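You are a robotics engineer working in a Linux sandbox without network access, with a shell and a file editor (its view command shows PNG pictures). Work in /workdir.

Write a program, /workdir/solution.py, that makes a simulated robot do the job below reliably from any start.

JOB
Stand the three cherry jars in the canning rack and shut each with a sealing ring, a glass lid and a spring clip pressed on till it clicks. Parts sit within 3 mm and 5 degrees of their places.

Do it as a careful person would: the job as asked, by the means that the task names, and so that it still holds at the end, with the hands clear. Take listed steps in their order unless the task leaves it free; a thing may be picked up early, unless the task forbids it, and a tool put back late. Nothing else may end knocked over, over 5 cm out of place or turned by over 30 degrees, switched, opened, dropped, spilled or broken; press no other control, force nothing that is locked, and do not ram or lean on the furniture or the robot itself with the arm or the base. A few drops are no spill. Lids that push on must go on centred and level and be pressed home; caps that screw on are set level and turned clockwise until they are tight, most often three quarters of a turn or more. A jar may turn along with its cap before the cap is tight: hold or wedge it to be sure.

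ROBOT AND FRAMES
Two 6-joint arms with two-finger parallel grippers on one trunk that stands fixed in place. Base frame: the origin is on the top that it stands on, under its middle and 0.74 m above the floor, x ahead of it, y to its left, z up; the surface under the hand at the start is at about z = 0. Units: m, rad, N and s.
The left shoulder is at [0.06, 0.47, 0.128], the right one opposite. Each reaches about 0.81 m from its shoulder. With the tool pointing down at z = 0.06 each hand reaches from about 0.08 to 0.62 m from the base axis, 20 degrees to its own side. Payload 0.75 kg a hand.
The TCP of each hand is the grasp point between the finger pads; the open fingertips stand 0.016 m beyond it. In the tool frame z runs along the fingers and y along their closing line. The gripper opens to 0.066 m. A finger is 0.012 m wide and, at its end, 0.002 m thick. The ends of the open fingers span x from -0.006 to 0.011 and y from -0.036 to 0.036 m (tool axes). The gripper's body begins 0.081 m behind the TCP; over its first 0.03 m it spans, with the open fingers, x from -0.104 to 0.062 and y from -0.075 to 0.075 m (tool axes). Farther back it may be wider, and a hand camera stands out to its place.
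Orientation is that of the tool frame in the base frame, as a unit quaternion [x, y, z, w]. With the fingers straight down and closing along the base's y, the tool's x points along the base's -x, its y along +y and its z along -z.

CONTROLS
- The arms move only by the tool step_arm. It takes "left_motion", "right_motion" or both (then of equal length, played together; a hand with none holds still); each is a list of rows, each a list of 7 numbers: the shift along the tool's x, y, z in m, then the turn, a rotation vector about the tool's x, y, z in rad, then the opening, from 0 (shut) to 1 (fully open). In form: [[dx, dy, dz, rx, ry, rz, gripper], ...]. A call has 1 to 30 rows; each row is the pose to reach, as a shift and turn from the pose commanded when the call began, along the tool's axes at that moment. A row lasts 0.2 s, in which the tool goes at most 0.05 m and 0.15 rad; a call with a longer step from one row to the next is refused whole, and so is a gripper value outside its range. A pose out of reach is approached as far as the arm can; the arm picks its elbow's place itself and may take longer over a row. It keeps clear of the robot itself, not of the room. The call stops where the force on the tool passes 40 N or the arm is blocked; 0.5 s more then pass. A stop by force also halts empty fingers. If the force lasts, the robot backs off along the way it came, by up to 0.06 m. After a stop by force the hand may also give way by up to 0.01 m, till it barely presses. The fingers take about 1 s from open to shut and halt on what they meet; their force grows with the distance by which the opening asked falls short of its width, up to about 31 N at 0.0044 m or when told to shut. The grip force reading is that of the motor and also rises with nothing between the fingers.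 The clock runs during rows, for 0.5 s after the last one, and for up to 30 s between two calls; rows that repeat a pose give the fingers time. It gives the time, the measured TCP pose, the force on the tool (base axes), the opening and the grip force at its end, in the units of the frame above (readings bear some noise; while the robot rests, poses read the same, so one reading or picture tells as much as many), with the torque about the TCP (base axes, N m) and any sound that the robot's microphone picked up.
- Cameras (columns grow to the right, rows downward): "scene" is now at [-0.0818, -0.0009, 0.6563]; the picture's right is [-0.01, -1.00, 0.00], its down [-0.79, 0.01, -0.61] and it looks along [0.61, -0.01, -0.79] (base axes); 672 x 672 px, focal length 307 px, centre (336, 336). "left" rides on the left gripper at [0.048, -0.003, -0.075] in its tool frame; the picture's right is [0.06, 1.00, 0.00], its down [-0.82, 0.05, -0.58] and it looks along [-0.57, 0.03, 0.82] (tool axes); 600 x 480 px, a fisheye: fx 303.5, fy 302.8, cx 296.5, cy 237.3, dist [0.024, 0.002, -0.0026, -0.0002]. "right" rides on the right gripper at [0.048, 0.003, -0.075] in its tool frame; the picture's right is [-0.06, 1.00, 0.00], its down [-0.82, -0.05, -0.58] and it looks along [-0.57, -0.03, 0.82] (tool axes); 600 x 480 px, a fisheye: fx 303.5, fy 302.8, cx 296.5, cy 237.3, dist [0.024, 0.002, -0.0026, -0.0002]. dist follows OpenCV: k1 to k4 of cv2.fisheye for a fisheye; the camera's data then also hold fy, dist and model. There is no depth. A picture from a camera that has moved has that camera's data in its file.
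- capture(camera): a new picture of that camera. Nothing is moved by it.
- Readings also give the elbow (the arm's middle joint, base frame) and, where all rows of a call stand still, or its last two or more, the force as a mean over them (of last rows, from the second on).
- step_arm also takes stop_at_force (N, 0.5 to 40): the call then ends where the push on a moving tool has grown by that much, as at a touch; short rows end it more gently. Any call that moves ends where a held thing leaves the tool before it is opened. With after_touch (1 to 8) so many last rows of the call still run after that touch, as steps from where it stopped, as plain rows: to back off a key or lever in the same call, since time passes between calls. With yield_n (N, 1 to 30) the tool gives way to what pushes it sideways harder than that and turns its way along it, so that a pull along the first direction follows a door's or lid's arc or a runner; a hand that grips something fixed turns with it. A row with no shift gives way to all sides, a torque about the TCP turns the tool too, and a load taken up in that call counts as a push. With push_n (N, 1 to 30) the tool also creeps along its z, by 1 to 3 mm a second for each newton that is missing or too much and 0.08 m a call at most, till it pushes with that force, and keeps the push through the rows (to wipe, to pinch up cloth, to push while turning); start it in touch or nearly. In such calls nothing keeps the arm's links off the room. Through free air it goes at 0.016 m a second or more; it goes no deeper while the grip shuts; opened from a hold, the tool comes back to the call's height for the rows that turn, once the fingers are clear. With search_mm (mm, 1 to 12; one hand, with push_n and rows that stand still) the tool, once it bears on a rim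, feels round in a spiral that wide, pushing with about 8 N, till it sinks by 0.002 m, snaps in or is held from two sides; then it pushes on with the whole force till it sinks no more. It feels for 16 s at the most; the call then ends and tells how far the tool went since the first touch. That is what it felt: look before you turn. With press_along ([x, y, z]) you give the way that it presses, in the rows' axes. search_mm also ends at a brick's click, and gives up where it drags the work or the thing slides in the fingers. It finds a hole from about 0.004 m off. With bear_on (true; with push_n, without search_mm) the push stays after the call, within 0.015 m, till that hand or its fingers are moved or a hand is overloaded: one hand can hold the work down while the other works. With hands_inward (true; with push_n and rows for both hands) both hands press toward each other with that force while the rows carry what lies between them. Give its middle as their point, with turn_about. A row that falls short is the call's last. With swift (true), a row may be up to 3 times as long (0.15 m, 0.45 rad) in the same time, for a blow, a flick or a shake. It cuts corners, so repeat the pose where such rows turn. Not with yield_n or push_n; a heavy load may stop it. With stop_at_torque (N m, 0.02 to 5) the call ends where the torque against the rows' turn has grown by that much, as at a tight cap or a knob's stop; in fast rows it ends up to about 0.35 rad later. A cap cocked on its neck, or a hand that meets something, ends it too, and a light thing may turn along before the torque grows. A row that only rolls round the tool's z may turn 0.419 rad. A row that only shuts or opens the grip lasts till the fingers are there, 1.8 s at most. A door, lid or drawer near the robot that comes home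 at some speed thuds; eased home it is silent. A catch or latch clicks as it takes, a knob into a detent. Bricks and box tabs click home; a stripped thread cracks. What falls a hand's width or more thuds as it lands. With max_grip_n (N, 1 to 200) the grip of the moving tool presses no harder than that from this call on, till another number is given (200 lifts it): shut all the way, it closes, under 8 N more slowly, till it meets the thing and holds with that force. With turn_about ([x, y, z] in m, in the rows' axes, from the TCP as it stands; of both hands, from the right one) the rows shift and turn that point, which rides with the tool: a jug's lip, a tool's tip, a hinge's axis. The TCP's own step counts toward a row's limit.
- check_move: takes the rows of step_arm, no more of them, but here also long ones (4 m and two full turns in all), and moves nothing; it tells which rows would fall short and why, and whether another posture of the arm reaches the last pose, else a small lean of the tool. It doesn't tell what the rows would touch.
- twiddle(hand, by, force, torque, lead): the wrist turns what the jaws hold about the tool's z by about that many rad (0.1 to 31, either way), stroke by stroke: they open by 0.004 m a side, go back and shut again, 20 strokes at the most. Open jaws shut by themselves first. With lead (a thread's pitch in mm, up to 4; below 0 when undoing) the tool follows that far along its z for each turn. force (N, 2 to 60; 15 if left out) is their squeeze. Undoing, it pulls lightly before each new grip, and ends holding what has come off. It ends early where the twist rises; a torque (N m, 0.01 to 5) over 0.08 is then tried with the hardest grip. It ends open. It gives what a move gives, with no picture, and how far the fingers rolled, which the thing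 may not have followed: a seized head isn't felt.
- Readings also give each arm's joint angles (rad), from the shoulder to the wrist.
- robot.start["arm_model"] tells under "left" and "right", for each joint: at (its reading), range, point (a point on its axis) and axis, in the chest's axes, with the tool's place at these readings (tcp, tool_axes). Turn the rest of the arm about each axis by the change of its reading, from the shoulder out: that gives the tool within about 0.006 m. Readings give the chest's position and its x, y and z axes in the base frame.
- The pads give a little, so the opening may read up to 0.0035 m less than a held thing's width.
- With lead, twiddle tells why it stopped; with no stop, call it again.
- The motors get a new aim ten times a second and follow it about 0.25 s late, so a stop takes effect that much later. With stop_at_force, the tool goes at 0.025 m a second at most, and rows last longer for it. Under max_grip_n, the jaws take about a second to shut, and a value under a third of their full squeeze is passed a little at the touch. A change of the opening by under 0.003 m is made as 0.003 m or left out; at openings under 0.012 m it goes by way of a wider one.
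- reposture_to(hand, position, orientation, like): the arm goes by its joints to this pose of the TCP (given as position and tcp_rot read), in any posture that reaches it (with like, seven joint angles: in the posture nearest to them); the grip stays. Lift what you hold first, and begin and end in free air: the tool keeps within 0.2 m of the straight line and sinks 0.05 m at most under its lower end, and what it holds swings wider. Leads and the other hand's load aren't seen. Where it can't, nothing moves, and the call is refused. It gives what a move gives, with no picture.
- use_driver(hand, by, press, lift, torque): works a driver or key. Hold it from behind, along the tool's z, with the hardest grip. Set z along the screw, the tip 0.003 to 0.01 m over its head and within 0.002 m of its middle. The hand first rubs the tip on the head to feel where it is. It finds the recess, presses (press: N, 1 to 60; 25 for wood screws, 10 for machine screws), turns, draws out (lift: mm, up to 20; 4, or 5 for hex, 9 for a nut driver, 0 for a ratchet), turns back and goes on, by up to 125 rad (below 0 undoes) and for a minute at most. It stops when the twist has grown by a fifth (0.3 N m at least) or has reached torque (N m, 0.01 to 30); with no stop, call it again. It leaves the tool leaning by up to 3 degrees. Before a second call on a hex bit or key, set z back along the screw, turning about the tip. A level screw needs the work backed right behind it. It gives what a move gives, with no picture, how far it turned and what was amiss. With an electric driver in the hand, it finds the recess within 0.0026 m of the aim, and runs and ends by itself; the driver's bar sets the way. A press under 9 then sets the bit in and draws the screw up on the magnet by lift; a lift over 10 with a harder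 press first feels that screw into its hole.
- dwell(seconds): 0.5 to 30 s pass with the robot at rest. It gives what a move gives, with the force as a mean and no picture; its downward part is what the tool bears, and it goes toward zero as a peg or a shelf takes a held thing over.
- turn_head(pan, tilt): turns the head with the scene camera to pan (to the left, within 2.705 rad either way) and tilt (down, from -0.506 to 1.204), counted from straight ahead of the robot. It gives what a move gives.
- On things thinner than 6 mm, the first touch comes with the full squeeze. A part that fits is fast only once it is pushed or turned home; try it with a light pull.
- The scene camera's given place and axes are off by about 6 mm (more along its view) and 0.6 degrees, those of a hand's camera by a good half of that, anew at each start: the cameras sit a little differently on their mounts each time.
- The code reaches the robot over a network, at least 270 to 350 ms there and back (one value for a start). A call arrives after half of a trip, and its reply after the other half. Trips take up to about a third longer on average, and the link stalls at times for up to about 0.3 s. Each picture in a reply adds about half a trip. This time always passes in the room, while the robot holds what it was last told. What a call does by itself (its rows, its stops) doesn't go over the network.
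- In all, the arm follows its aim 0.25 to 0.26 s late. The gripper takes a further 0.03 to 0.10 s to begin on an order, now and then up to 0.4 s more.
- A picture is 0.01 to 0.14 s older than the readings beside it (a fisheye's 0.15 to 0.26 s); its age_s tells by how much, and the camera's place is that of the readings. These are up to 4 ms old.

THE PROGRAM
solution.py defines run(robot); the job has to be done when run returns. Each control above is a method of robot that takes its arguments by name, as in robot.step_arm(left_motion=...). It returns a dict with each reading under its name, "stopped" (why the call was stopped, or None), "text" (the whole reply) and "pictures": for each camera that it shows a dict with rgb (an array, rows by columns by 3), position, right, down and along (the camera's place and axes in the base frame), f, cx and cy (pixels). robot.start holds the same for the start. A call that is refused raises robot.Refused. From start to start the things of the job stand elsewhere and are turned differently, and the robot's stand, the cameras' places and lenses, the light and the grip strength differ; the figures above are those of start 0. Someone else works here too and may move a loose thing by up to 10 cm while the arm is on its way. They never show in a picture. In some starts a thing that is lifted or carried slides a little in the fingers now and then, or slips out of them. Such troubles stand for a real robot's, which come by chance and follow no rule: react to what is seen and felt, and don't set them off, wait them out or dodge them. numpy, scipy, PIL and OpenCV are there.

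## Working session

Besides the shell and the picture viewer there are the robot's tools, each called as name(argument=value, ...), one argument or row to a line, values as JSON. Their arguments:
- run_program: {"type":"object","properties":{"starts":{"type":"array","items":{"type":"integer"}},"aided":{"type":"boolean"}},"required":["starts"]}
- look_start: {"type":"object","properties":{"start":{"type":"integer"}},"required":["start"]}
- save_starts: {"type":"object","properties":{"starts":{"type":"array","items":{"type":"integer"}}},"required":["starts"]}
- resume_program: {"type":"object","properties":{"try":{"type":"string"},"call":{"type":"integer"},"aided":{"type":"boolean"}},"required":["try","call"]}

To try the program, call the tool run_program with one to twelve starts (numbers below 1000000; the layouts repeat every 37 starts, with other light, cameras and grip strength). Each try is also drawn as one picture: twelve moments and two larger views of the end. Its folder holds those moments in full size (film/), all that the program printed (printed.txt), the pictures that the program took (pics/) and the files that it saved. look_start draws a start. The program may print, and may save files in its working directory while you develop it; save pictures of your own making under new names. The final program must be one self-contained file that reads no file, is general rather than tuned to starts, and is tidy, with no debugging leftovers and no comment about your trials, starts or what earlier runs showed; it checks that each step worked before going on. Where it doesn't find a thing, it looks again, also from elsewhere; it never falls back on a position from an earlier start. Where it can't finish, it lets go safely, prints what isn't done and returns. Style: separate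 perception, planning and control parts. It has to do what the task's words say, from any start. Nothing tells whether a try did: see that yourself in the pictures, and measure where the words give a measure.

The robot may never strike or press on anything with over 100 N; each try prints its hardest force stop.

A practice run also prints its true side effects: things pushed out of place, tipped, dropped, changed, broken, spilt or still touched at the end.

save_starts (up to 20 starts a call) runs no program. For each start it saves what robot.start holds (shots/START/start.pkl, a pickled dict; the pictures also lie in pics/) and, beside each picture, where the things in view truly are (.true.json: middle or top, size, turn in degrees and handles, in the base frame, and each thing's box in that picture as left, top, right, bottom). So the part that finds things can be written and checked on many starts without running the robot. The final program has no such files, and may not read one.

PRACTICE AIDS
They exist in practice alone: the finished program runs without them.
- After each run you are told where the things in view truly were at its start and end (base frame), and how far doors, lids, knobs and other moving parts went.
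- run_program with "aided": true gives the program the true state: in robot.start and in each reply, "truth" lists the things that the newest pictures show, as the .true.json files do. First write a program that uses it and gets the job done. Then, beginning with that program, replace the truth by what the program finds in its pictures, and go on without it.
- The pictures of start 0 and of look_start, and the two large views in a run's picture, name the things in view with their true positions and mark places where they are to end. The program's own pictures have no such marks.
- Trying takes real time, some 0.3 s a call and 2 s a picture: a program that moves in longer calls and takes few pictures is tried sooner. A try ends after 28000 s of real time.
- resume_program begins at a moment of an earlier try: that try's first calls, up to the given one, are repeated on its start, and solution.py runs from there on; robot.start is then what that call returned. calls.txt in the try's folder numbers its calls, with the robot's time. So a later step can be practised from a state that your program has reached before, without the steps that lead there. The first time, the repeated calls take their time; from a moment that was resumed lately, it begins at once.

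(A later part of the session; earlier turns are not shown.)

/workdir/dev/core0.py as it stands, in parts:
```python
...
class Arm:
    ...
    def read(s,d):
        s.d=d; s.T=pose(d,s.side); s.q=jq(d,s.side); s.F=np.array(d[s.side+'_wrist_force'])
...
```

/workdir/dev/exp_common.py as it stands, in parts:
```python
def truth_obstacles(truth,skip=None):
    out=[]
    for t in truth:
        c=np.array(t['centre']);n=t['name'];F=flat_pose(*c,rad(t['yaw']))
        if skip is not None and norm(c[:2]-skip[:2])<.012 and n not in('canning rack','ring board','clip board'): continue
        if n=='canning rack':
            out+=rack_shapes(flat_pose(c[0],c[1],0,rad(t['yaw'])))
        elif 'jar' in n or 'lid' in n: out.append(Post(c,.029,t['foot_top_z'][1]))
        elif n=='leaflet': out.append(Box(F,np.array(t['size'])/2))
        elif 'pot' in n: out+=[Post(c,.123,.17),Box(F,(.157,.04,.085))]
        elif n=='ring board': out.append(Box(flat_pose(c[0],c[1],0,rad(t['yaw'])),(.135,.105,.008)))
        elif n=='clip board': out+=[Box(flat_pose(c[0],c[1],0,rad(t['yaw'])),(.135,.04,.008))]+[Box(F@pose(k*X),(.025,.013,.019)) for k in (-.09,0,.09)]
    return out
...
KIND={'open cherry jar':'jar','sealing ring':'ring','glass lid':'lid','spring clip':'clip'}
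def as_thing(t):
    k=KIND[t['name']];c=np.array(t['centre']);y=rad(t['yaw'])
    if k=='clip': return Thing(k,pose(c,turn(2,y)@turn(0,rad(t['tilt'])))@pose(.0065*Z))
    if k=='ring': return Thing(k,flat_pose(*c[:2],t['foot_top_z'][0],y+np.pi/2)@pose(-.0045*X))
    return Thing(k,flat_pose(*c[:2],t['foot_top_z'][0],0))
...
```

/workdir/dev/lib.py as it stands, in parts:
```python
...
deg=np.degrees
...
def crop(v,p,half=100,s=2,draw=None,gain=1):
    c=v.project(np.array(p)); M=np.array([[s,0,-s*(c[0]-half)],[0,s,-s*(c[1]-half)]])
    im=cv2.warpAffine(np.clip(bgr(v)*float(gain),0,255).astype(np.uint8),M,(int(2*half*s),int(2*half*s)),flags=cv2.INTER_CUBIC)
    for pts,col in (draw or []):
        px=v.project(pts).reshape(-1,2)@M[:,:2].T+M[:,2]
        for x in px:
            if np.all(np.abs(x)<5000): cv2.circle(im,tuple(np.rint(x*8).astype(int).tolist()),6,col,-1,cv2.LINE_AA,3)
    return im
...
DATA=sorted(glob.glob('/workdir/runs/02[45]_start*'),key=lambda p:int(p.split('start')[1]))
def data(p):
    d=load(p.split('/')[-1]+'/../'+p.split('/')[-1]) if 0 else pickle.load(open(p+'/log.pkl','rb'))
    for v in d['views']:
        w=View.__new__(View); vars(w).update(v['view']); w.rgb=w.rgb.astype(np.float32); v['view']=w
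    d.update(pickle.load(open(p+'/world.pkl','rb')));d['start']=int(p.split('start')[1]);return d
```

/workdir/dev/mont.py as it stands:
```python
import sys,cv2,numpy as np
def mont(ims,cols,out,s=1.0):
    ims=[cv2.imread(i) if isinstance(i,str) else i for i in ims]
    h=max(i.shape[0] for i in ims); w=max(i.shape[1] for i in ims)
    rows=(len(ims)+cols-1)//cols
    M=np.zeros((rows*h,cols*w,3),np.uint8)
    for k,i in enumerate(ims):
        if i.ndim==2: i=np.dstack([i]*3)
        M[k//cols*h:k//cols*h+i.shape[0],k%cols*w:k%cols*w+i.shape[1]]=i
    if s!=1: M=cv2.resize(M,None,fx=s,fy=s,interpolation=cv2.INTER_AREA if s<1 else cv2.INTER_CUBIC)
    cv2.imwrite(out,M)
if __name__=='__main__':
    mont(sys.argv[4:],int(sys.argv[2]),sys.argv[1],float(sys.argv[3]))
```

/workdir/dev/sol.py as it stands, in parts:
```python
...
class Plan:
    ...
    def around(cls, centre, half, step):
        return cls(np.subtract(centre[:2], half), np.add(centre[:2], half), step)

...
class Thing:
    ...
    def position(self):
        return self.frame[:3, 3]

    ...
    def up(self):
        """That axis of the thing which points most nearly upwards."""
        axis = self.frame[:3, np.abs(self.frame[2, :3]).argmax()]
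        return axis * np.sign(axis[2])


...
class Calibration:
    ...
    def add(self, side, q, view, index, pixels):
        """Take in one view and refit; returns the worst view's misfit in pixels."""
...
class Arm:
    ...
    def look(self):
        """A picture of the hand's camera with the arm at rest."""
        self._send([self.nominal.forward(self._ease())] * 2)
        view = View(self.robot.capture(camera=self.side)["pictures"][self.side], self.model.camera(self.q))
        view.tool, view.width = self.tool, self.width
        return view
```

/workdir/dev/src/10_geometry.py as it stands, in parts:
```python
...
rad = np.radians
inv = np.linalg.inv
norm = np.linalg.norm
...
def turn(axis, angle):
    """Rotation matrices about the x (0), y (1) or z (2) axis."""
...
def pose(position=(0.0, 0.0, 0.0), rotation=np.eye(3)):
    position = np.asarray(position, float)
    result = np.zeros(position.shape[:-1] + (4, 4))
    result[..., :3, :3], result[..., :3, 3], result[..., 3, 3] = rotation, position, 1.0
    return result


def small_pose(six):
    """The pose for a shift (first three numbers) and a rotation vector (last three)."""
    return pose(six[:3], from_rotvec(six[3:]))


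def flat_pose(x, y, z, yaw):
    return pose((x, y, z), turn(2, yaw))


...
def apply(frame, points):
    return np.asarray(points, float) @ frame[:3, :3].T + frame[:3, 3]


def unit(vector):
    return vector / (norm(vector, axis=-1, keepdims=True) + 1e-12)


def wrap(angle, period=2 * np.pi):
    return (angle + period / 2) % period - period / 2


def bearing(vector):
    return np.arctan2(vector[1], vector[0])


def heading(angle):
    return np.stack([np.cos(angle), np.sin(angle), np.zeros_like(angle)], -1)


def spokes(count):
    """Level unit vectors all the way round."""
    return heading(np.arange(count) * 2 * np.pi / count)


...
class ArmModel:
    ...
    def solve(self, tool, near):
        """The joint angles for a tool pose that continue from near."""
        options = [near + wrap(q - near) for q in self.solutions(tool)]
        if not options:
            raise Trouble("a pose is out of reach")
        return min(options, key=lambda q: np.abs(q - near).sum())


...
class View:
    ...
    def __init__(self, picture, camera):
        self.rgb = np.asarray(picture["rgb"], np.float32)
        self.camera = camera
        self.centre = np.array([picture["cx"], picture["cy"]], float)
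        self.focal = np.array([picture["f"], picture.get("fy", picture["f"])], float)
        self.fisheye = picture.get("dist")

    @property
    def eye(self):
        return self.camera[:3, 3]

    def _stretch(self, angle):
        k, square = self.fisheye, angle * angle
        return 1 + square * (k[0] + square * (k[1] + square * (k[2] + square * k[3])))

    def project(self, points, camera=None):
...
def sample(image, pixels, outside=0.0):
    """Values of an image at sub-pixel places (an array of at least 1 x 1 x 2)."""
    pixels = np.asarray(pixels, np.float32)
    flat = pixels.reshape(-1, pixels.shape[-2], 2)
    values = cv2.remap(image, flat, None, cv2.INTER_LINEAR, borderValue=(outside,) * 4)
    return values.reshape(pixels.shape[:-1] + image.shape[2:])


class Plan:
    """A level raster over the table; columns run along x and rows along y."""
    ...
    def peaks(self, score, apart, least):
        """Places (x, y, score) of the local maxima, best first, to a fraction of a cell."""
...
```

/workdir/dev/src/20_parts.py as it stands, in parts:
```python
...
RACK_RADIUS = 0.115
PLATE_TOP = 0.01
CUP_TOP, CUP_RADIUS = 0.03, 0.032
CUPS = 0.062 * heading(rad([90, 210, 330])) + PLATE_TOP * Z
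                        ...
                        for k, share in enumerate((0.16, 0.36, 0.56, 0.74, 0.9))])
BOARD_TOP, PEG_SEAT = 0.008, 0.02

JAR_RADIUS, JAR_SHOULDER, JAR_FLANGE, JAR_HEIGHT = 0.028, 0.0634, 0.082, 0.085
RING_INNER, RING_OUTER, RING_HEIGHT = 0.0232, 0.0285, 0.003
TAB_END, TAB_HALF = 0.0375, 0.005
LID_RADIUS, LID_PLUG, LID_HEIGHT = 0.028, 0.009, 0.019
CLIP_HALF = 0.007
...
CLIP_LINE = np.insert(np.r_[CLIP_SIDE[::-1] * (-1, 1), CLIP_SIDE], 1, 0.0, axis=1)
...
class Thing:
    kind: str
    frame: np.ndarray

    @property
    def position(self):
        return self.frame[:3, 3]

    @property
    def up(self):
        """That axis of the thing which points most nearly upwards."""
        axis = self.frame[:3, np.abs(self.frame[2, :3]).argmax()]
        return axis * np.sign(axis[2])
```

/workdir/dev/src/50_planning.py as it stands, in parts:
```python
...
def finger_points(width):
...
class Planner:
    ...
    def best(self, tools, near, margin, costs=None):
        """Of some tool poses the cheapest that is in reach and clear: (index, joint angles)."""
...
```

View /workdir/dev/v/a.png

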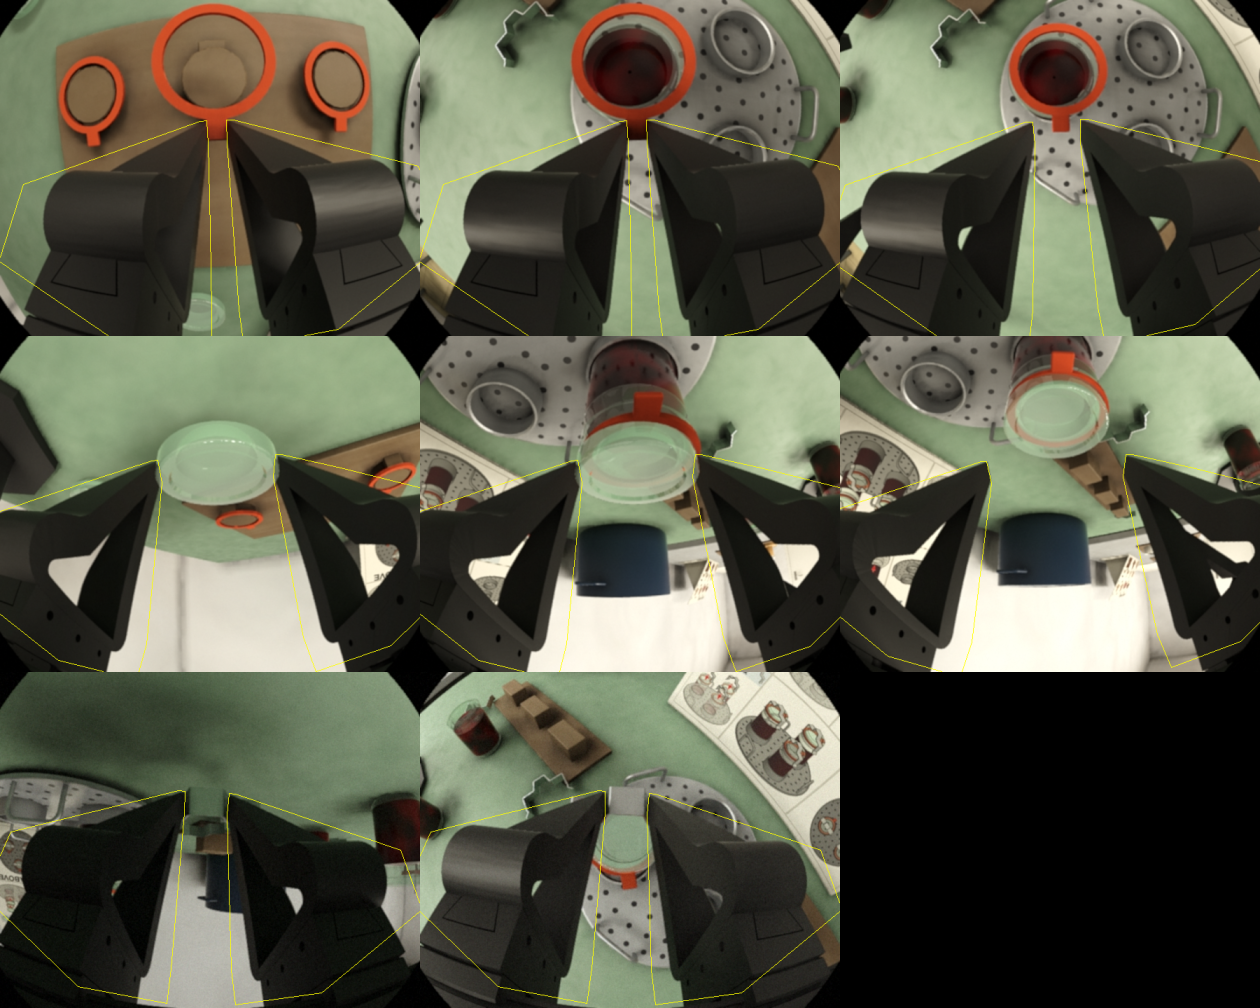

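```bash
cd /workdir/dev && python3 - <<'E'
p='src/10_geometry.py';s=open(p).read()
s=s.replace('''        self.fisheye = picture.get("dist")
''','''        self.fisheye = picture.get("dist")
        self.clear = np.ones(self.rgb.shape[:2], np.float32)
        self.fields = {}
''')
s=s.replace('''    def _stretch(self, angle):''','''    def hide(self, points):
        """Leave out the part of the picture that a body with these corners covers."""
        hull = cv2.convexHull(np.rint(self.project(points)).astype(np.int32))
        cv2.fillConvexPoly(self.clear, hull, 0.0)
        cv2.polylines(self.clear, [hull], True, 0.0, 5)

    def _stretch(self, angle):''')
open(p,'w').write(s)
p='src/20_parts.py';s=open(p).read()
s=s.replace('''BOARD_TOP, PEG_SEAT = 0.008, 0.02
''','''BOARD_TOP, PEG_SEAT = 0.008, 0.02
RING_BOARD, CLIP_BOARD = (0.135, 0.105), (0.135, 0.04)
BLOCK_HALF, BLOCK_TOP, BLOCK_PITCH = (0.025, 0.013), 0.038, 0.09
POT_RADIUS, POT_HEIGHT, POT_HANDLES = 0.122, 0.17, 0.157
LEAFLET_HALF, LEAFLET_DEPTH, LEAFLET_HEIGHT = 0.21, 0.193, 0.265
''')
s=s.replace('''    frame: np.ndarray

''','''    frame: np.ndarray
    score: float = 0.0

''')
open(p,'w').write(s)
E
cat > src/40_finding.py <<'E'


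# Things are found by their colours and by the directions of their edges.

def tints(rgb):
    """Red against green, blue against green, and green, all as logarithms."""
    red, green, blue = np.moveaxis(np.log(rgb + 8), -1, 0)
    return red - green, blue - green, green


def ramp(value, none, full):
    return np.clip((value - none) / (full - none), 0, 1)


def colour(red=(-9, 9), blue=(-9, 9), green=(0, 9)):
    """A test of how well colours lie within these ranges of tint."""
    def test(rgb):
        return np.prod([ramp(tint, low - soft, low + soft) * ramp(tint, high + soft, high - soft)
                        for tint, (low, high), soft in zip(tints(rgb), (red, blue, green), (0.04, 0.04, 0.2))], 0)
    return test


def levelled(cosine, sine):
    """A field of doubled angles whose length is near one on clear lines and near zero elsewhere."""
    strength = np.hypot(cosine, sine)
    floor = 8 * np.median(strength[strength > 0]) + 1e-9 if strength.any() else 1.0
    return np.dstack([cosine, sine]) / (cv2.dilate(strength, np.ones((3, 3), np.uint8)) + floor)[..., None]


def edges(rgb):
    smooth = np.atleast_3d(cv2.GaussianBlur(rgb, (0, 0), 0.8))
    dy, dx = np.gradient(smooth, axis=(0, 1))
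    return levelled((dx * dx - dy * dy).sum(2), 2 * (dx * dy).sum(2))


def orange_edges(rgb):
    red, blue, _ = tints(rgb)
    return edges(np.logaddexp(0, 8 * (red - 0.3 * blue - 0.55)))


def bright_lines(rgb):
    dy, dx = np.gradient(cv2.GaussianBlur(np.sqrt(rgb @ np.float32([0.2, 0.1, 0.7])), (0, 0), 0.8))
    (dxy, dxx), dyy = np.gradient(dx), np.gradient(dy, axis=0)
    cosine, sine = (dyy - dxx) / 2, -dxy
    bend = np.hypot(cosine, sine)
    crest = np.maximum(bend - (dxx + dyy) / 2 - 0.3 * np.hypot(dx, dy), 0) ** 2 / (bend + 1e-9)
    return levelled(cosine * crest, sine * crest)


def agreement(field, across):
    """How well a field says that there is a line square to these unit vectors."""
    x, y = across[..., 0], across[..., 1]
    return field[..., 0] * (x * x - y * y) + field[..., 1] * 2 * x * y


def circle(radius, height, facing=0, centre=(0.0, 0.0, 0.0), count=36):
    """Marks on an edge, each a point, a direction and the side from which alone it shows."""
    out = spokes(count)
    return np.stack([centre + radius * out + height * Z, np.cross(Z, out), facing * out], 1)


def polyline(corners, spacing, facing=(0.0, 0.0, 0.0)):
    marks = []
    for start, end in zip(np.array(corners), np.array(corners[1:])):
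        count = max(1, round(norm(end - start) / spacing))
        marks += [(start + (k + 0.5) / count * (end - start), unit(end - start), facing) for k in range(count)]
    return np.array(marks)


def rectangle(half, height, spacing, centre=(0.0, 0.0, 0.0)):
    signs = [(1, 1, 1), (-1, 1, 1), (-1, -1, 1), (1, -1, 1), (1, 1, 1)]
    return polyline(np.multiply(signs, (*half, height)) + centre, spacing)


def rounds(height, *radii):
    return np.concatenate([circle(radius, height, count=18)[:, 0] for radius in radii])


def frames(half, height, *margins):
    return np.concatenate([rectangle(np.add(half, margin), height, 0.02)[:, 0] for margin in margins])


@dataclass
class Look:
    """What a thing looks like, how it usually rests, and how far it may be from resting so."""
    lines: callable
    marks: np.ndarray
    paint: callable = None
    inside: np.ndarray = None
    outside: np.ndarray = None
    rest: np.ndarray = None
    yaws: np.ndarray = (0.0,)
    rise: float = 0.0
    tilt: float = 0.0
    least: float = 0.2


def board_look(half, more_marks):
    return Look(edges, np.concatenate([rectangle(half, BOARD_TOP, 0.012)] + more_marks),
                colour(red=(0.1, 0.6), blue=(-9, -0.12)),
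                frames(half, BOARD_TOP, -0.01, -0.03), frames(half, BOARD_TOP, 0.012, 0.025),
                pose(), rad(np.arange(0, 180, 5)))


RED = colour(red=(0.42, 9), blue=(-0.24, 9))
ORANGE = colour(red=(0.55, 9), blue=(-9, -0.22))
TAB = [(RING_OUTER, TAB_HALF, 0.002), (TAB_END, TAB_HALF, 0.002),
       (TAB_END, -TAB_HALF, 0.002), (RING_OUTER, -TAB_HALF, 0.002)]
LEAFLET_FACE = np.array([(0, 1, 0), (0, -1, 0), (1, -1, 1), (1, 1, 1), (0, 1, 0)]) * (
    LEAFLET_DEPTH, LEAFLET_HALF, LEAFLET_HEIGHT)
LOOKS = {
    "rack": Look(edges, np.concatenate([circle(RACK_RADIUS, PLATE_TOP, -1, count=60)]
                                       + [circle(0.031, CUP_TOP - PLATE_TOP, 0, cup) for cup in CUPS]),
                 colour(red=(-0.07, 0.13), blue=(-0.14, 0.06), green=(4.0, 9)),
                 rounds(PLATE_TOP, 0.03, 0.09, 0.105), rounds(PLATE_TOP, 0.13, 0.14),
                 pose(), rad(np.arange(0, 120, 5))),
    "ring board": board_look(RING_BOARD, []),
    "clip board": board_look(CLIP_BOARD, [rectangle(BLOCK_HALF, BLOCK_TOP, 0.012, k * BLOCK_PITCH * X)
                                          for k in (-1, 0, 1)]),
    "pot": Look(edges, np.r_[circle(POT_RADIUS, POT_HEIGHT, count=72), circle(POT_RADIUS, 0.003, 1, count=72)],
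                colour(red=(-9, -0.06), blue=(0.02, 9)), rounds(0.0, 0.06, 0.11), None, pose()),
    "leaflet": Look(edges, polyline(LEAFLET_FACE, 0.015), colour(red=(-0.04, 0.15), green=(4.6, 9)),
                    polyline(LEAFLET_FACE[:2] + (0.015, 0, 0.02), 0.015)[:, 0],
                    polyline(LEAFLET_FACE[:2] - 0.02 * X, 0.015)[:, 0], pose(), rad(np.arange(-45, 46, 3))),
    "jar": Look(edges, np.r_[circle(0.0204, 0.0845), circle(0.0264, 0.0665), circle(0.0275, 0.082)],
                RED, np.r_[rounds(0.066, 0.008, 0.016), rounds(0.03, 0.01)], rounds(0.066, 0.04), pose()),
    "ring": Look(orange_edges, np.r_[circle(RING_OUTER, 0.0, 1), circle(RING_OUTER, RING_HEIGHT, -1),
                                     circle(RING_INNER, RING_HEIGHT, 1), circle(RING_INNER, 0.001, -1),
                                     polyline(TAB, 0.0015)],
                 ORANGE, np.r_[rounds(0.002, 0.026), [(0.034, y, 0.002) for y in (-0.002, 0, 0, 0.002)]],
                 rounds(0.002, 0.017), pose(PEG_SEAT * Z), rad(np.arange(0, 360, 15)), 0.012, 0.12),
    "lid": Look(edges, np.r_[circle(0.0277, 0.0175), circle(0.022, 0.0185), circle(0.0278, 0.0085, 1)],
                colour(red=(-9, 0.1), green=(3.7, 9)), rounds(0.018, 0.025), None,
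                pose(0.004 * Z), (0.0,), 0.006, 0.25),
    "clip": Look(bright_lines, np.concatenate([polyline(CLIP_LINE + side * CLIP_HALF * Y, 0.0025, side * Y)
                                               for side in (-1, 1)]),
                 rest=pose(0.011 * Z, turn(0, np.pi / 2)), yaws=rad(np.arange(0, 360, 10)), rise=0.006, tilt=0.25),
}


def field_of(view, lines):
    if lines not in view.fields:
        view.fields[lines] = lines(view.rgb) * view.clear[..., None]
    return view.fields[lines]


def scan(look, view, plan, count, rest=None):
    """The places on a plan that most resemble a thing at rest, as (score, frame)."""
    rest = look.rest if rest is None else rest
    marks = np.c_[apply(rest, look.marks[:, 0]), look.marks[:, 1] @ rest[:3, :3].T]
    marks = marks[(look.marks[:, 2] @ rest[2, :3] > -0.5) & (np.abs(marks[:, 5]) < 0.1)]
    patches = [(apply(rest, points), sign * 0.5 / len(points))
               for points, sign in ((look.inside, 1), (look.outside, -1)) if points is not None]
    points = np.concatenate([marks[:, :3]] + [patch for patch, _ in patches])
    shares = np.concatenate([np.zeros(len(marks))] + [np.full(len(patch), share) for patch, share in patches])
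    tiers = ndimage.label(np.bincount(np.rint(points[:, 2] / 0.004).astype(int)))[0][
        np.rint(points[:, 2] / 0.004).astype(int)]
    size = int(np.hypot(*points[:, :2].T).max() / plan.step) + 2
    scores = np.zeros((len(look.yaws),) + plan.xy.shape[:2], np.float32)
    for tier in np.unique(tiers):
        chosen = tiers == tier
        pixels = view.project(plan.points(points[chosen, 2].mean()))
        rgb, clear = sample(view.rgb, pixels), sample(view.clear, pixels)
        layers = np.dstack([look.lines(rgb), look.paint(rgb) if look.paint else clear]).astype(np.float32)
        layers = cv2.GaussianBlur(layers * cv2.erode(clear, None)[..., None], (0, 0), 1.0)
        for score, yaw in zip(scores, look.yaws):
            doubled = 2 * (bearing(marks[:, 3:].T) + yaw + np.pi / 2)
            weights = np.c_[np.pad(1.5 * heading(doubled)[:, :2] / len(marks), ((0, len(points) - len(marks)), (0, 0))), shares]
            cells = np.rint(points @ turn(2, yaw).T / plan.step).astype(int)[chosen] + size
            kernel = np.zeros((2 * size + 1, 2 * size + 1, 3), np.float32)
            np.add.at(kernel, (cells[:, 1], cells[:, 0]), weights[chosen])
            for k in np.flatnonzero(kernel.any((0, 1))):
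                score += cv2.filter2D(layers[..., k], -1, kernel[..., k], borderType=cv2.BORDER_CONSTANT)
    found = []
    for x, y, score in plan.peaks(scores.max(0), 0.012, 0.05)[:count]:
        column, row = np.rint((np.array([x, y]) - plan.low) / plan.step).astype(int)
        found.append((score, flat_pose(x, y, 0.0, look.yaws[scores[:, row, column].argmax()]) @ rest))
    return found


def shown_marks(look, frame, view):
    """Marks that face a view: points, pixels, unit vectors across them, and pixels per metre of shift."""
    points = apply(frame, look.marks[:, 0])
    along, facing = (look.marks[:, k] @ frame[:3, :3].T for k in (1, 2))
    shown = (facing * (view.eye - points)).sum(1) >= 0
    points, along = points[shown], along[shown]
    pixels = view.project(points + 1e-4 * np.r_[[0 * X], np.eye(3)][:, None])
    flow = (pixels[1:] - pixels[0]) / 1e-4
    across = unit(np.einsum("knp,nk->np", flow, along)[:, ::-1] * (1, -1))
    return points, pixels[0], across, np.einsum("knp,np->nk", flow, across)


def fit(look, seed, views, spread, reach, pivot=None):
    """Draw a thing's marks onto the lines that the views show within reach of them.

    It may shift along and turn about the axes of pivot, by about the six numbers of spread.
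    """
    pivot = pose(apply(seed, look.marks[:, 0].mean(0))) if pivot is None else pivot
    state, frame = np.zeros(6), seed
    for width in np.geomspace(reach, 0.0003, 12):
        stiffness, pull = np.eye(6), -state
        for view in views:
            points, pixels, across, gains = shown_marks(look, frame, view)
            sigma = max(0.9, width * np.median(norm(gains, axis=1)))
            offsets = np.linspace(-2.2, 2.2, 2 * int(3 * sigma) + 3) * sigma
            field = sample(field_of(view, look.lines), pixels[:, None] + offsets[:, None] * across[:, None])
            votes = np.maximum(agreement(field, across[:, None]), 0) ** 3 * np.exp(-(offsets / sigma) ** 2 / 2)
            total = votes.sum(1) + 1e-9
            trust = total / (total + 0.15) * 30 / len(look.marks) / sigma ** 2
            slope = np.c_[gains @ pivot[:3, :3], np.cross(points - pivot[:3, 3], gains) @ pivot[:3, :3]] * spread
            stiffness = stiffness + (slope.T * trust) @ slope
            pull = pull + (slope.T * trust) @ (1.3 * votes @ offsets / total)
        state = state + np.linalg.solve(stiffness, pull)
        frame = pivot @ small_pose(state * spread) @ inv(pivot) @ seed
    return frame


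def likeness(look, frame, view):
    """How well a view shows a thing at this place, and what share of it the view takes in."""
    _, pixels, across, _ = shown_marks(look, frame, view)
    seen = sample(view.clear, pixels[None]).sum()
    field = sample(field_of(view, look.lines), pixels[:, None] + np.array([[-0.5], [0.5]]) * across[:, None])
    score = agreement(field, across[:, None]).max(1).sum() / (seen + 5)
    if look.paint:
        inside = view.project(apply(frame, look.inside))[None]
        clear = sample(view.clear, inside)
        score *= ramp((look.paint(sample(view.rgb, inside)) * clear).sum() / (clear.sum() + 0.1), 0.05, 0.45)
    return score, seen / len(pixels)


def rating(look, frame, views):
    scores, shares = np.transpose([likeness(look, frame, view) for view in views])
    return float(scores @ shares / (shares.sum() + 0.05))
E
cat >> lib.py <<'E'
def prep(w):
    w.fields={};w.clear=np.ones(w.rgb.shape[:2],np.float32)
    if hasattr(w,'tool'):
        P=finger_points(w.width)
        for s in(-1,1): w.hide(apply(w.tool,P[P[:,1]*s>=0]))
        w.clear[400:]=0
    return w
def marks(kind,frame,w,col=(255,0,255)): 
    L=LOOKS[kind];return (shown_marks(L,frame,w)[0],col)
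def true_frame(t):
    n=t['name'];c=t['centre'];y=rad(t['yaw'])
    if n in KIND: return as_thing(t).frame
    if n=='leaflet': return flat_pose(*c[:2],0,y+np.pi/2)@pose(-.0965*X)
    return flat_pose(*c[:2],0,y)
E
cat > p1.py <<'E'
from lib import *
import time
N={'rack':'canning rack','ring board':'ring board','clip board':'clip board','pot':'canning pot','leaflet':'leaflet'}
plan=Plan((0,-.75),(.85,.75),.004)
for p in DATA:
    d=data(p);T={t['name']:t for t in d['truth']};w=prep(d['views'][2]['view']);s='%2d'%d['start'];t0=time.time()
    for k,n in N.items():
        L=LOOKS[k];c=scan(L,w,plan,2);f=fit(L,c[0][1],[w],np.array([.02,.02,0,0,0,.1]),.006)
        s+=' | %s %.2f/%.2f r%.2f'%(k[:4],c[0][0],c[1][0],rating(L,f,[w]))
        if n in T:
            G=true_frame(T[n]);s+=' e%2.0f a%2.0f'%(norm((f-G)[:2,3])*1e3,deg(wrap(bearing(f[:,0])-bearing(G[:,0]),2*np.pi/3 if k=='rack' else np.pi))*(k!='pot'))
    print(s,round(time.time()-t0,1))
E
python3 p1.py
```

```text
 1 | rack 0.97/0.42 r0.51 e10 a 1 | ring 1.06/0.56 r0.60 e13 a 0 | clip 0.94/0.67 r0.54 e 8 a-1 | pot 0.80/0.25 r0.51 e18 a-0 | leaf 0.90/0.87 r0.49 e18 a 0 3.3
 3 | rack 0.91/0.39 r0.50 e 7 a-0 | ring 1.01/0.50 r0.60 e 4 a-1 | clip 0.95/0.57 r0.56 e10 a-1 | pot 0.86/0.24 r0.56 e17 a 0 | leaf 0.85/0.76 r0.22 e536 a-2 3.4
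 5 | rack 0.95/0.41 r0.50 e12 a-1 | ring 0.94/0.57 r0.54 e16 a-1 | clip 0.88/0.63 r0.50 e13 a-1 | pot 0.87/0.32 r0.51 e21 a-0 | leaf 0.96/0.73 r0.48 e13 a 1 3.4
 7 | rack 0.91/0.39 r0.45 e12 a-1 | ring 1.05/0.56 r0.65 e 5 a 1 | clip 0.90/0.68 r0.56 e14 a 1 | pot 0.89/0.24 r0.59 e15 a 0 | leaf 0.75/0.71 r0.44 e 4 a 1 3.4
 8 | rack 0.92/0.39 r0.53 e 4 a 0 | ring 0.85/0.48 r0.44 e 6 a 1 | clip 0.85/0.53 r0.53 e 7 a-0 | pot 0.85/0.24 r0.51 e15 a 0 | leaf 0.75/0.74 r0.39 e13 a-0 3.4
11 | rack 0.91/0.42 r0.54 e 6 a 1 | ring 0.92/0.52 r0.52 e 9 a 1 | clip 0.98/0.61 r0.56 e 6 a 0 | pot 0.90/0.26 r0.54 e12 a 0 | leaf 0.77/0.72 r0.47 e20 a-3 3.4
18 | rack 0.96/0.40 r0.51 e11 a-1 | ring 0.94/0.50 r0.53 e 8 a 0 | clip 0.87/0.56 r0.48 e16 a-0 | pot 0.85/0.23 r0.52 e22 a 0 | leaf 0.91/0.87 r0.54 e28 a-1 3.4
23 | rack 0.93/0.39 r0.49 e 9 a 0 | ring 1.06/0.52 r0.58 e11 a-0 | clip 0.91/0.61 r0.54 e 6 a-1 | pot 0.89/0.28 r0.60 e 5 a-0 | leaf 0.80/0.80 r0.27 e551 a 3 3.3
24 | rack 0.96/0.39 r0.49 e 5 a-0 | ring 0.97/0.50 r0.58 e 6 a 0 | clip 0.86/0.57 r0.48 e11 a 1 | pot 0.88/0.31 r0.50 e18 a-0 | leaf 0.81/0.78 r0.40 e16 a-0 3.4
25 | rack 0.93/0.44 r0.49 e10 a 1 | ring 0.91/0.54 r0.51 e 8 a-0 | clip 0.89/0.58 r0.52 e15 a-0 | pot 0.78/0.22 r0.51 e21 a-0 | leaf 0.87/0.78 r0.21 e539 a-2 3.4
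28 | rack 0.93/0.37 r0.53 e 6 a 1 | ring 0.88/0.53 r0.44 e 4 a-1 | clip 0.89/0.54 r0.53 e12 a 0 | pot 0.84/0.27 r0.50 e17 a-0 | leaf 0.89/0.83 r0.46 e24 a-1 3.4
33 | rack 0.92/0.49 r0.48 e 4 a-1 | ring 1.00/0.53 r0.59 e 8 a 1 | clip 0.93/0.59 r0.52 e 4 a-0 | pot 0.95/0.31 r0.63 e 5 a-0 | leaf 0.83/0.75 r0.28 e498 a-4 3.1
36 | rack 0.87/0.37 r0.50 e16 a 1 | ring 1.08/0.54 r0.65 e11 a-0 | clip 0.86/0.59 r0.51 e19 a-0 | pot 0.81/0.34 r0.48 e24 a 0 | leaf 0.73/0.65 r0.45 e15 a 0 3.5
```

```bash
cd /workdir/dev && python3 - <<'E'
p='src/40_finding.py';s=open(p).read()
s=s.replace('''                    polyline(LEAFLET_FACE[:2] - 0.02 * X, 0.015)[:, 0], pose(),''','''                    polyline(LEAFLET_FACE[[3, 0, 1, 2]] * (0.6, 1.25, 0) - 0.02 * X, 0.015)[:, 0], pose(),''')
s+='''

def best_views(views, point, count):
    """The views that show a point best."""
    def price(view):
        patch = view.project(point + 0.02 * spokes(8))[None]
        return norm(view.eye - point) ** 2 / (view.eye[2] - point[2]) / (sample(view.clear, patch).mean() + 1e-3)
    return [view for view in sorted(views, key=price)[:count] if 0 < price(view) < 2.5]


def place(kind, seed, views, shift, tries=1, look=None):
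    """The thing that fits the views best within about shift of seed."""
    look = look or LOOKS[kind]
    spread = np.array([shift, shift, look.rise, look.tilt, look.tilt, 0.15 if len(look.yaws) > 1 else 0.0])
    centre = pose(apply(seed, look.marks[:, 0].mean(0)))
    draws = np.random.default_rng(0).normal(size=(tries, 6)) * spread * (np.arange(tries) > 0)[:, None]
    options = [fit(look, centre @ small_pose(draw) @ inv(centre) @ seed, views, spread, 0.002 + shift / 4)
               for draw in draws]
    return max((Thing(kind, frame, rating(look, frame, views)) for frame in options), key=lambda thing: thing.score)


def find(kind, views, plans, count, apart=0.03):
    """Things of a kind that show in the views, each view being searched over its plan; best first."""
    look, seeds, found = LOOKS[kind], [], []
    hints = sorted((hint for view, plan in zip(views, plans) for hint in scan(look, view, plan, count + 2)),
                   key=lambda hint: -hint[0])
    for _, seed in hints:
        if len(seeds) < 4 * count + 2 and all(norm((seed - other)[:2, 3]) > 0.008 for other in seeds):
            seeds.append(seed)
            good = best_views(views, seed[:3, 3], 3)
            found += [place(kind, seed, good, 0.003, 5 if look.tilt else 2)] if good else []
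    things = []
    for thing in sorted(found, key=lambda thing: -thing.score):
        if all(norm(thing.position - other.position) > apart for other in things):
            things.append(thing)
    return things
'''
open(p,'w').write(s)
E
cat > p2.py <<'E'
from lib import *
import time
NAME={v:k for k,v in KIND.items()}
for p in DATA:
    d=data(p);S=[v for v in d['views'] if v['tag']=='survey'];V=[prep(v['view']) for v in S];P=[Plan.around(v['target'],.2,.0015) for v in S]
    s='%2d'%d['start']
    for k in sys.argv[1:]:
        t0=time.time();F=find(k,V,P,3);T=[true_frame(t) for t in d['truth'] if t['name']==NAME[k]];s+=' | '+k
        for f in F[:5]:
            e=min(norm((f.frame-G)[:2,3]) for G in T)*1e3
            s+=' %.2f(%s)'%(f.score,'%.0f'%e if e<20 else 'X')
        s+=' %.0fs'%(time.time()-t0)
    print(s,flush=True)
E
(python3 p2.py jar ring lid > v/o1.txt &  python3 p2.py clip > v/o2.txt; wait); cat v/o1.txt v/o2.txt
```

```text
 1 | jar 0.58(5) 0.50(3) 0.44(3) 0.00(X) 0.00(X) 2s | ring 0.59(3) 0.58(2) 0.52(4) 0.14(X) 0.14(X) 8s | lid 0.54(7) 0.51(1) 0.49(4) 0.43(X) 0.34(X) 1s
 3 | jar 0.60(1) 0.44(1) 0.43(1) 0.03(X) 0.00(X) 1s | ring 0.60(3) 0.57(2) 0.54(3) 0.19(X) 0.15(X) 8s | lid 0.55(3) 0.41(X) 0.38(1) 0.37(X) 0.37(3) 2s
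 5 | jar 0.59(2) 0.53(1) 0.19(1) 0.02(X) 0.01(X) 2s | ring 0.62(1) 0.59(0) 0.58(0) 0.14(X) 0.14(X) 7s | lid 0.51(1) 0.44(0) 0.39(X) 0.35(1) 0.32(X) 1s
 7 | jar 0.39(2) 0.27(2) 0.23(1) 0.00(X) 0.00(X) 1s | ring 0.61(2) 0.60(2) 0.60(1) 0.16(X) 0.15(X) 6s | lid 0.52(2) 0.46(11) 0.44(2) 0.31(X) 0.22(X) 1s
 8 | jar 0.54(2) 0.20(2) 0.03(X) 0.00(X) 0.00(X) 1s | ring 0.67(3) 0.63(2) 0.62(1) 0.15(X) 0.12(X) 6s | lid 0.52(2) 0.49(2) 0.34(5) 0.28(X) 0.27(X) 1s
11 | jar 0.52(1) 0.49(1) 0.03(X) 0.00(X) 0.00(X) 1s | ring 0.65(1) 0.64(1) 0.63(0) 0.15(X) 0.15(X) 9s | lid 0.60(1) 0.48(2) 0.43(1) 0.41(X) 0.37(X) 2s
18 | jar 0.37(3) 0.37(2) 0.35(2) 0.00(X) 0.00(X) 2s | ring 0.58(2) 0.58(1) 0.56(2) 0.15(X) 0.12(X) 8s | lid 0.53(2) 0.37(X) 0.35(X) 0.34(X) 0.22(X) 1s
23 | jar 0.45(2) 0.40(3) 0.38(3) 0.07(X) 0.01(X) 1s | ring 0.61(7) 0.57(6) 0.55(4) 0.15(X) 0.14(X) 6s | lid 0.63(8) 0.44(5) 0.41(X) 0.38(X) 0.38(X) 1s
24 | jar 0.46(2) 0.44(2) 0.41(3) 0.05(X) 0.00(X) 1s | ring 0.65(3) 0.61(2) 0.60(3) 0.19(X) 0.18(X) 6s | lid 0.51(3) 0.50(5) 0.50(4) 0.41(X) 0.41(X) 1s
25 | jar 0.58(1) 0.41(1) 0.15(1) 0.01(X) 0.00(X) 1s | ring 0.60(1) 0.60(1) 0.59(1) 0.17(X) 0.15(X) 6s | lid 0.52(1) 0.52(0) 0.34(X) 0.27(X) 0.27(X) 1s
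28 | jar 0.44(0) 0.38(1) 0.00(X) 0.00(X) 0.00(X) 1s | ring 0.61(2) 0.60(1) 0.59(1) 0.16(X) 0.15(X) 6s | lid 0.52(5) 0.52(1) 0.49(1) 0.41(X) 0.36(X) 1s
33 | jar 0.46(1) 0.43(1) 0.00(X) 0.00(X) 0.00(X) 1s | ring 0.62(1) 0.62(1) 0.62(1) 0.17(X) 0.12(X) 6s | lid 0.50(1) 0.49(2) 0.45(X) 0.42(X) 0.32(X) 1s
36 | jar 0.53(1) 0.48(2) 0.29(1) 0.01(X) 0.00(X) 1s | ring 0.58(1) 0.57(1) 0.55(1) 0.17(X) 0.15(X) 6s | lid 0.54(0) 0.44(2) 0.39(X) 0.36(X) 0.34(X) 1s
 1 | clip 0.48(5) 0.40(2) 0.34(4) 0.23(X) 0.19(X) 8s
 3 | clip 0.49(0) 0.46(0) 0.31(2) 0.25(X) 0.22(X) 8s
 5 | clip 0.50(1) 0.46(1) 0.43(1) 0.27(X) 0.25(X) 6s
 7 | clip 0.48(2) 0.43(1) 0.36(1) 0.27(X) 0.23(X) 6s
 8 | clip 0.48(1) 0.47(2) 0.35(1) 0.27(X) 0.23(X) 6s
11 | clip 0.52(2) 0.44(1) 0.29(X) 0.26(X) 0.25(X) 7s
18 | clip 0.51(2) 0.49(3) 0.40(1) 0.26(X) 0.21(X) 7s
23 | clip 0.47(4) 0.38(4) 0.38(4) 0.31(X) 0.28(X) 6s
24 | clip 0.51(3) 0.46(3) 0.36(2) 0.28(X) 0.22(X) 6s
25 | clip 0.47(1) 0.45(1) 0.37(1) 0.30(X) 0.28(X) 6s
28 | clip 0.44(1) 0.40(1) 0.36(2) 0.31(X) 0.30(X) 6s
33 | clip 0.51(2) 0.50(2) 0.47(1) 0.27(X) 0.21(X) 6s
36 | clip 0.52(1) 0.50(2) 0.42(2) 0.26(X) 0.26(X) 6s
```

```bash
cd /workdir/dev && cat > p3.py <<'E'
from lib import *
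NAME={v:k for k,v in KIND.items()}
k=sys.argv[1];ims=[]
def tile(V,fr,label):
    g=best_views(V,fr[:3,3],3);row=[]
    for w in g[:2]: row.append(crop(w,fr[:3,3],50,1.5,[marks(k,fr,w)] if label[0]!='M' else None))
    while len(row)<2: row.append(np.zeros((150,150,3),np.uint8))
    im=np.hstack(row);cv2.putText(im,label,(2,12),0,.45,(0,255,255));return im
for p in DATA:
    d=data(p);S=[v for v in d['views'] if v['tag']=='survey'];V=[prep(v['view']) for v in S];P=[Plan.around(v['target'],.2,.0015) for v in S]
    F=find(k,V,P,3);T=[true_frame(t) for t in d['truth'] if t['name']==NAME[k]]
    for f in F[:4]:
        if min(norm((f.frame-G)[:2,3]) for G in T)>.02 and f.score>float(sys.argv[2]): ims.append(tile(V,f.frame,'F %d %.2f z%.0f t%.0f'%(d['start'],f.score,f.position[2]*1e3,deg(np.arccos(f.up[2])))))
    for G in T:
        if min(norm((f.frame-G)[:2,3]) if f.score>float(sys.argv[2])*.8 else 1 for f in F)>.02: ims.append(tile(V,G,'M %d %s'%(d['start'],G[:2,3].round(2))))
mont(ims[:24],4,f'v/{k}.png')
E
python3 p3.py jar .3 & python3 p3.py lid .37; wait; python3 -c "
import cv2,numpy as np
cv2.imwrite('v/a.png',np.vstack([cv2.imread('v/jar.png'),cv2.imread('v/lid.png')]))"
```

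```text
(no output)
```

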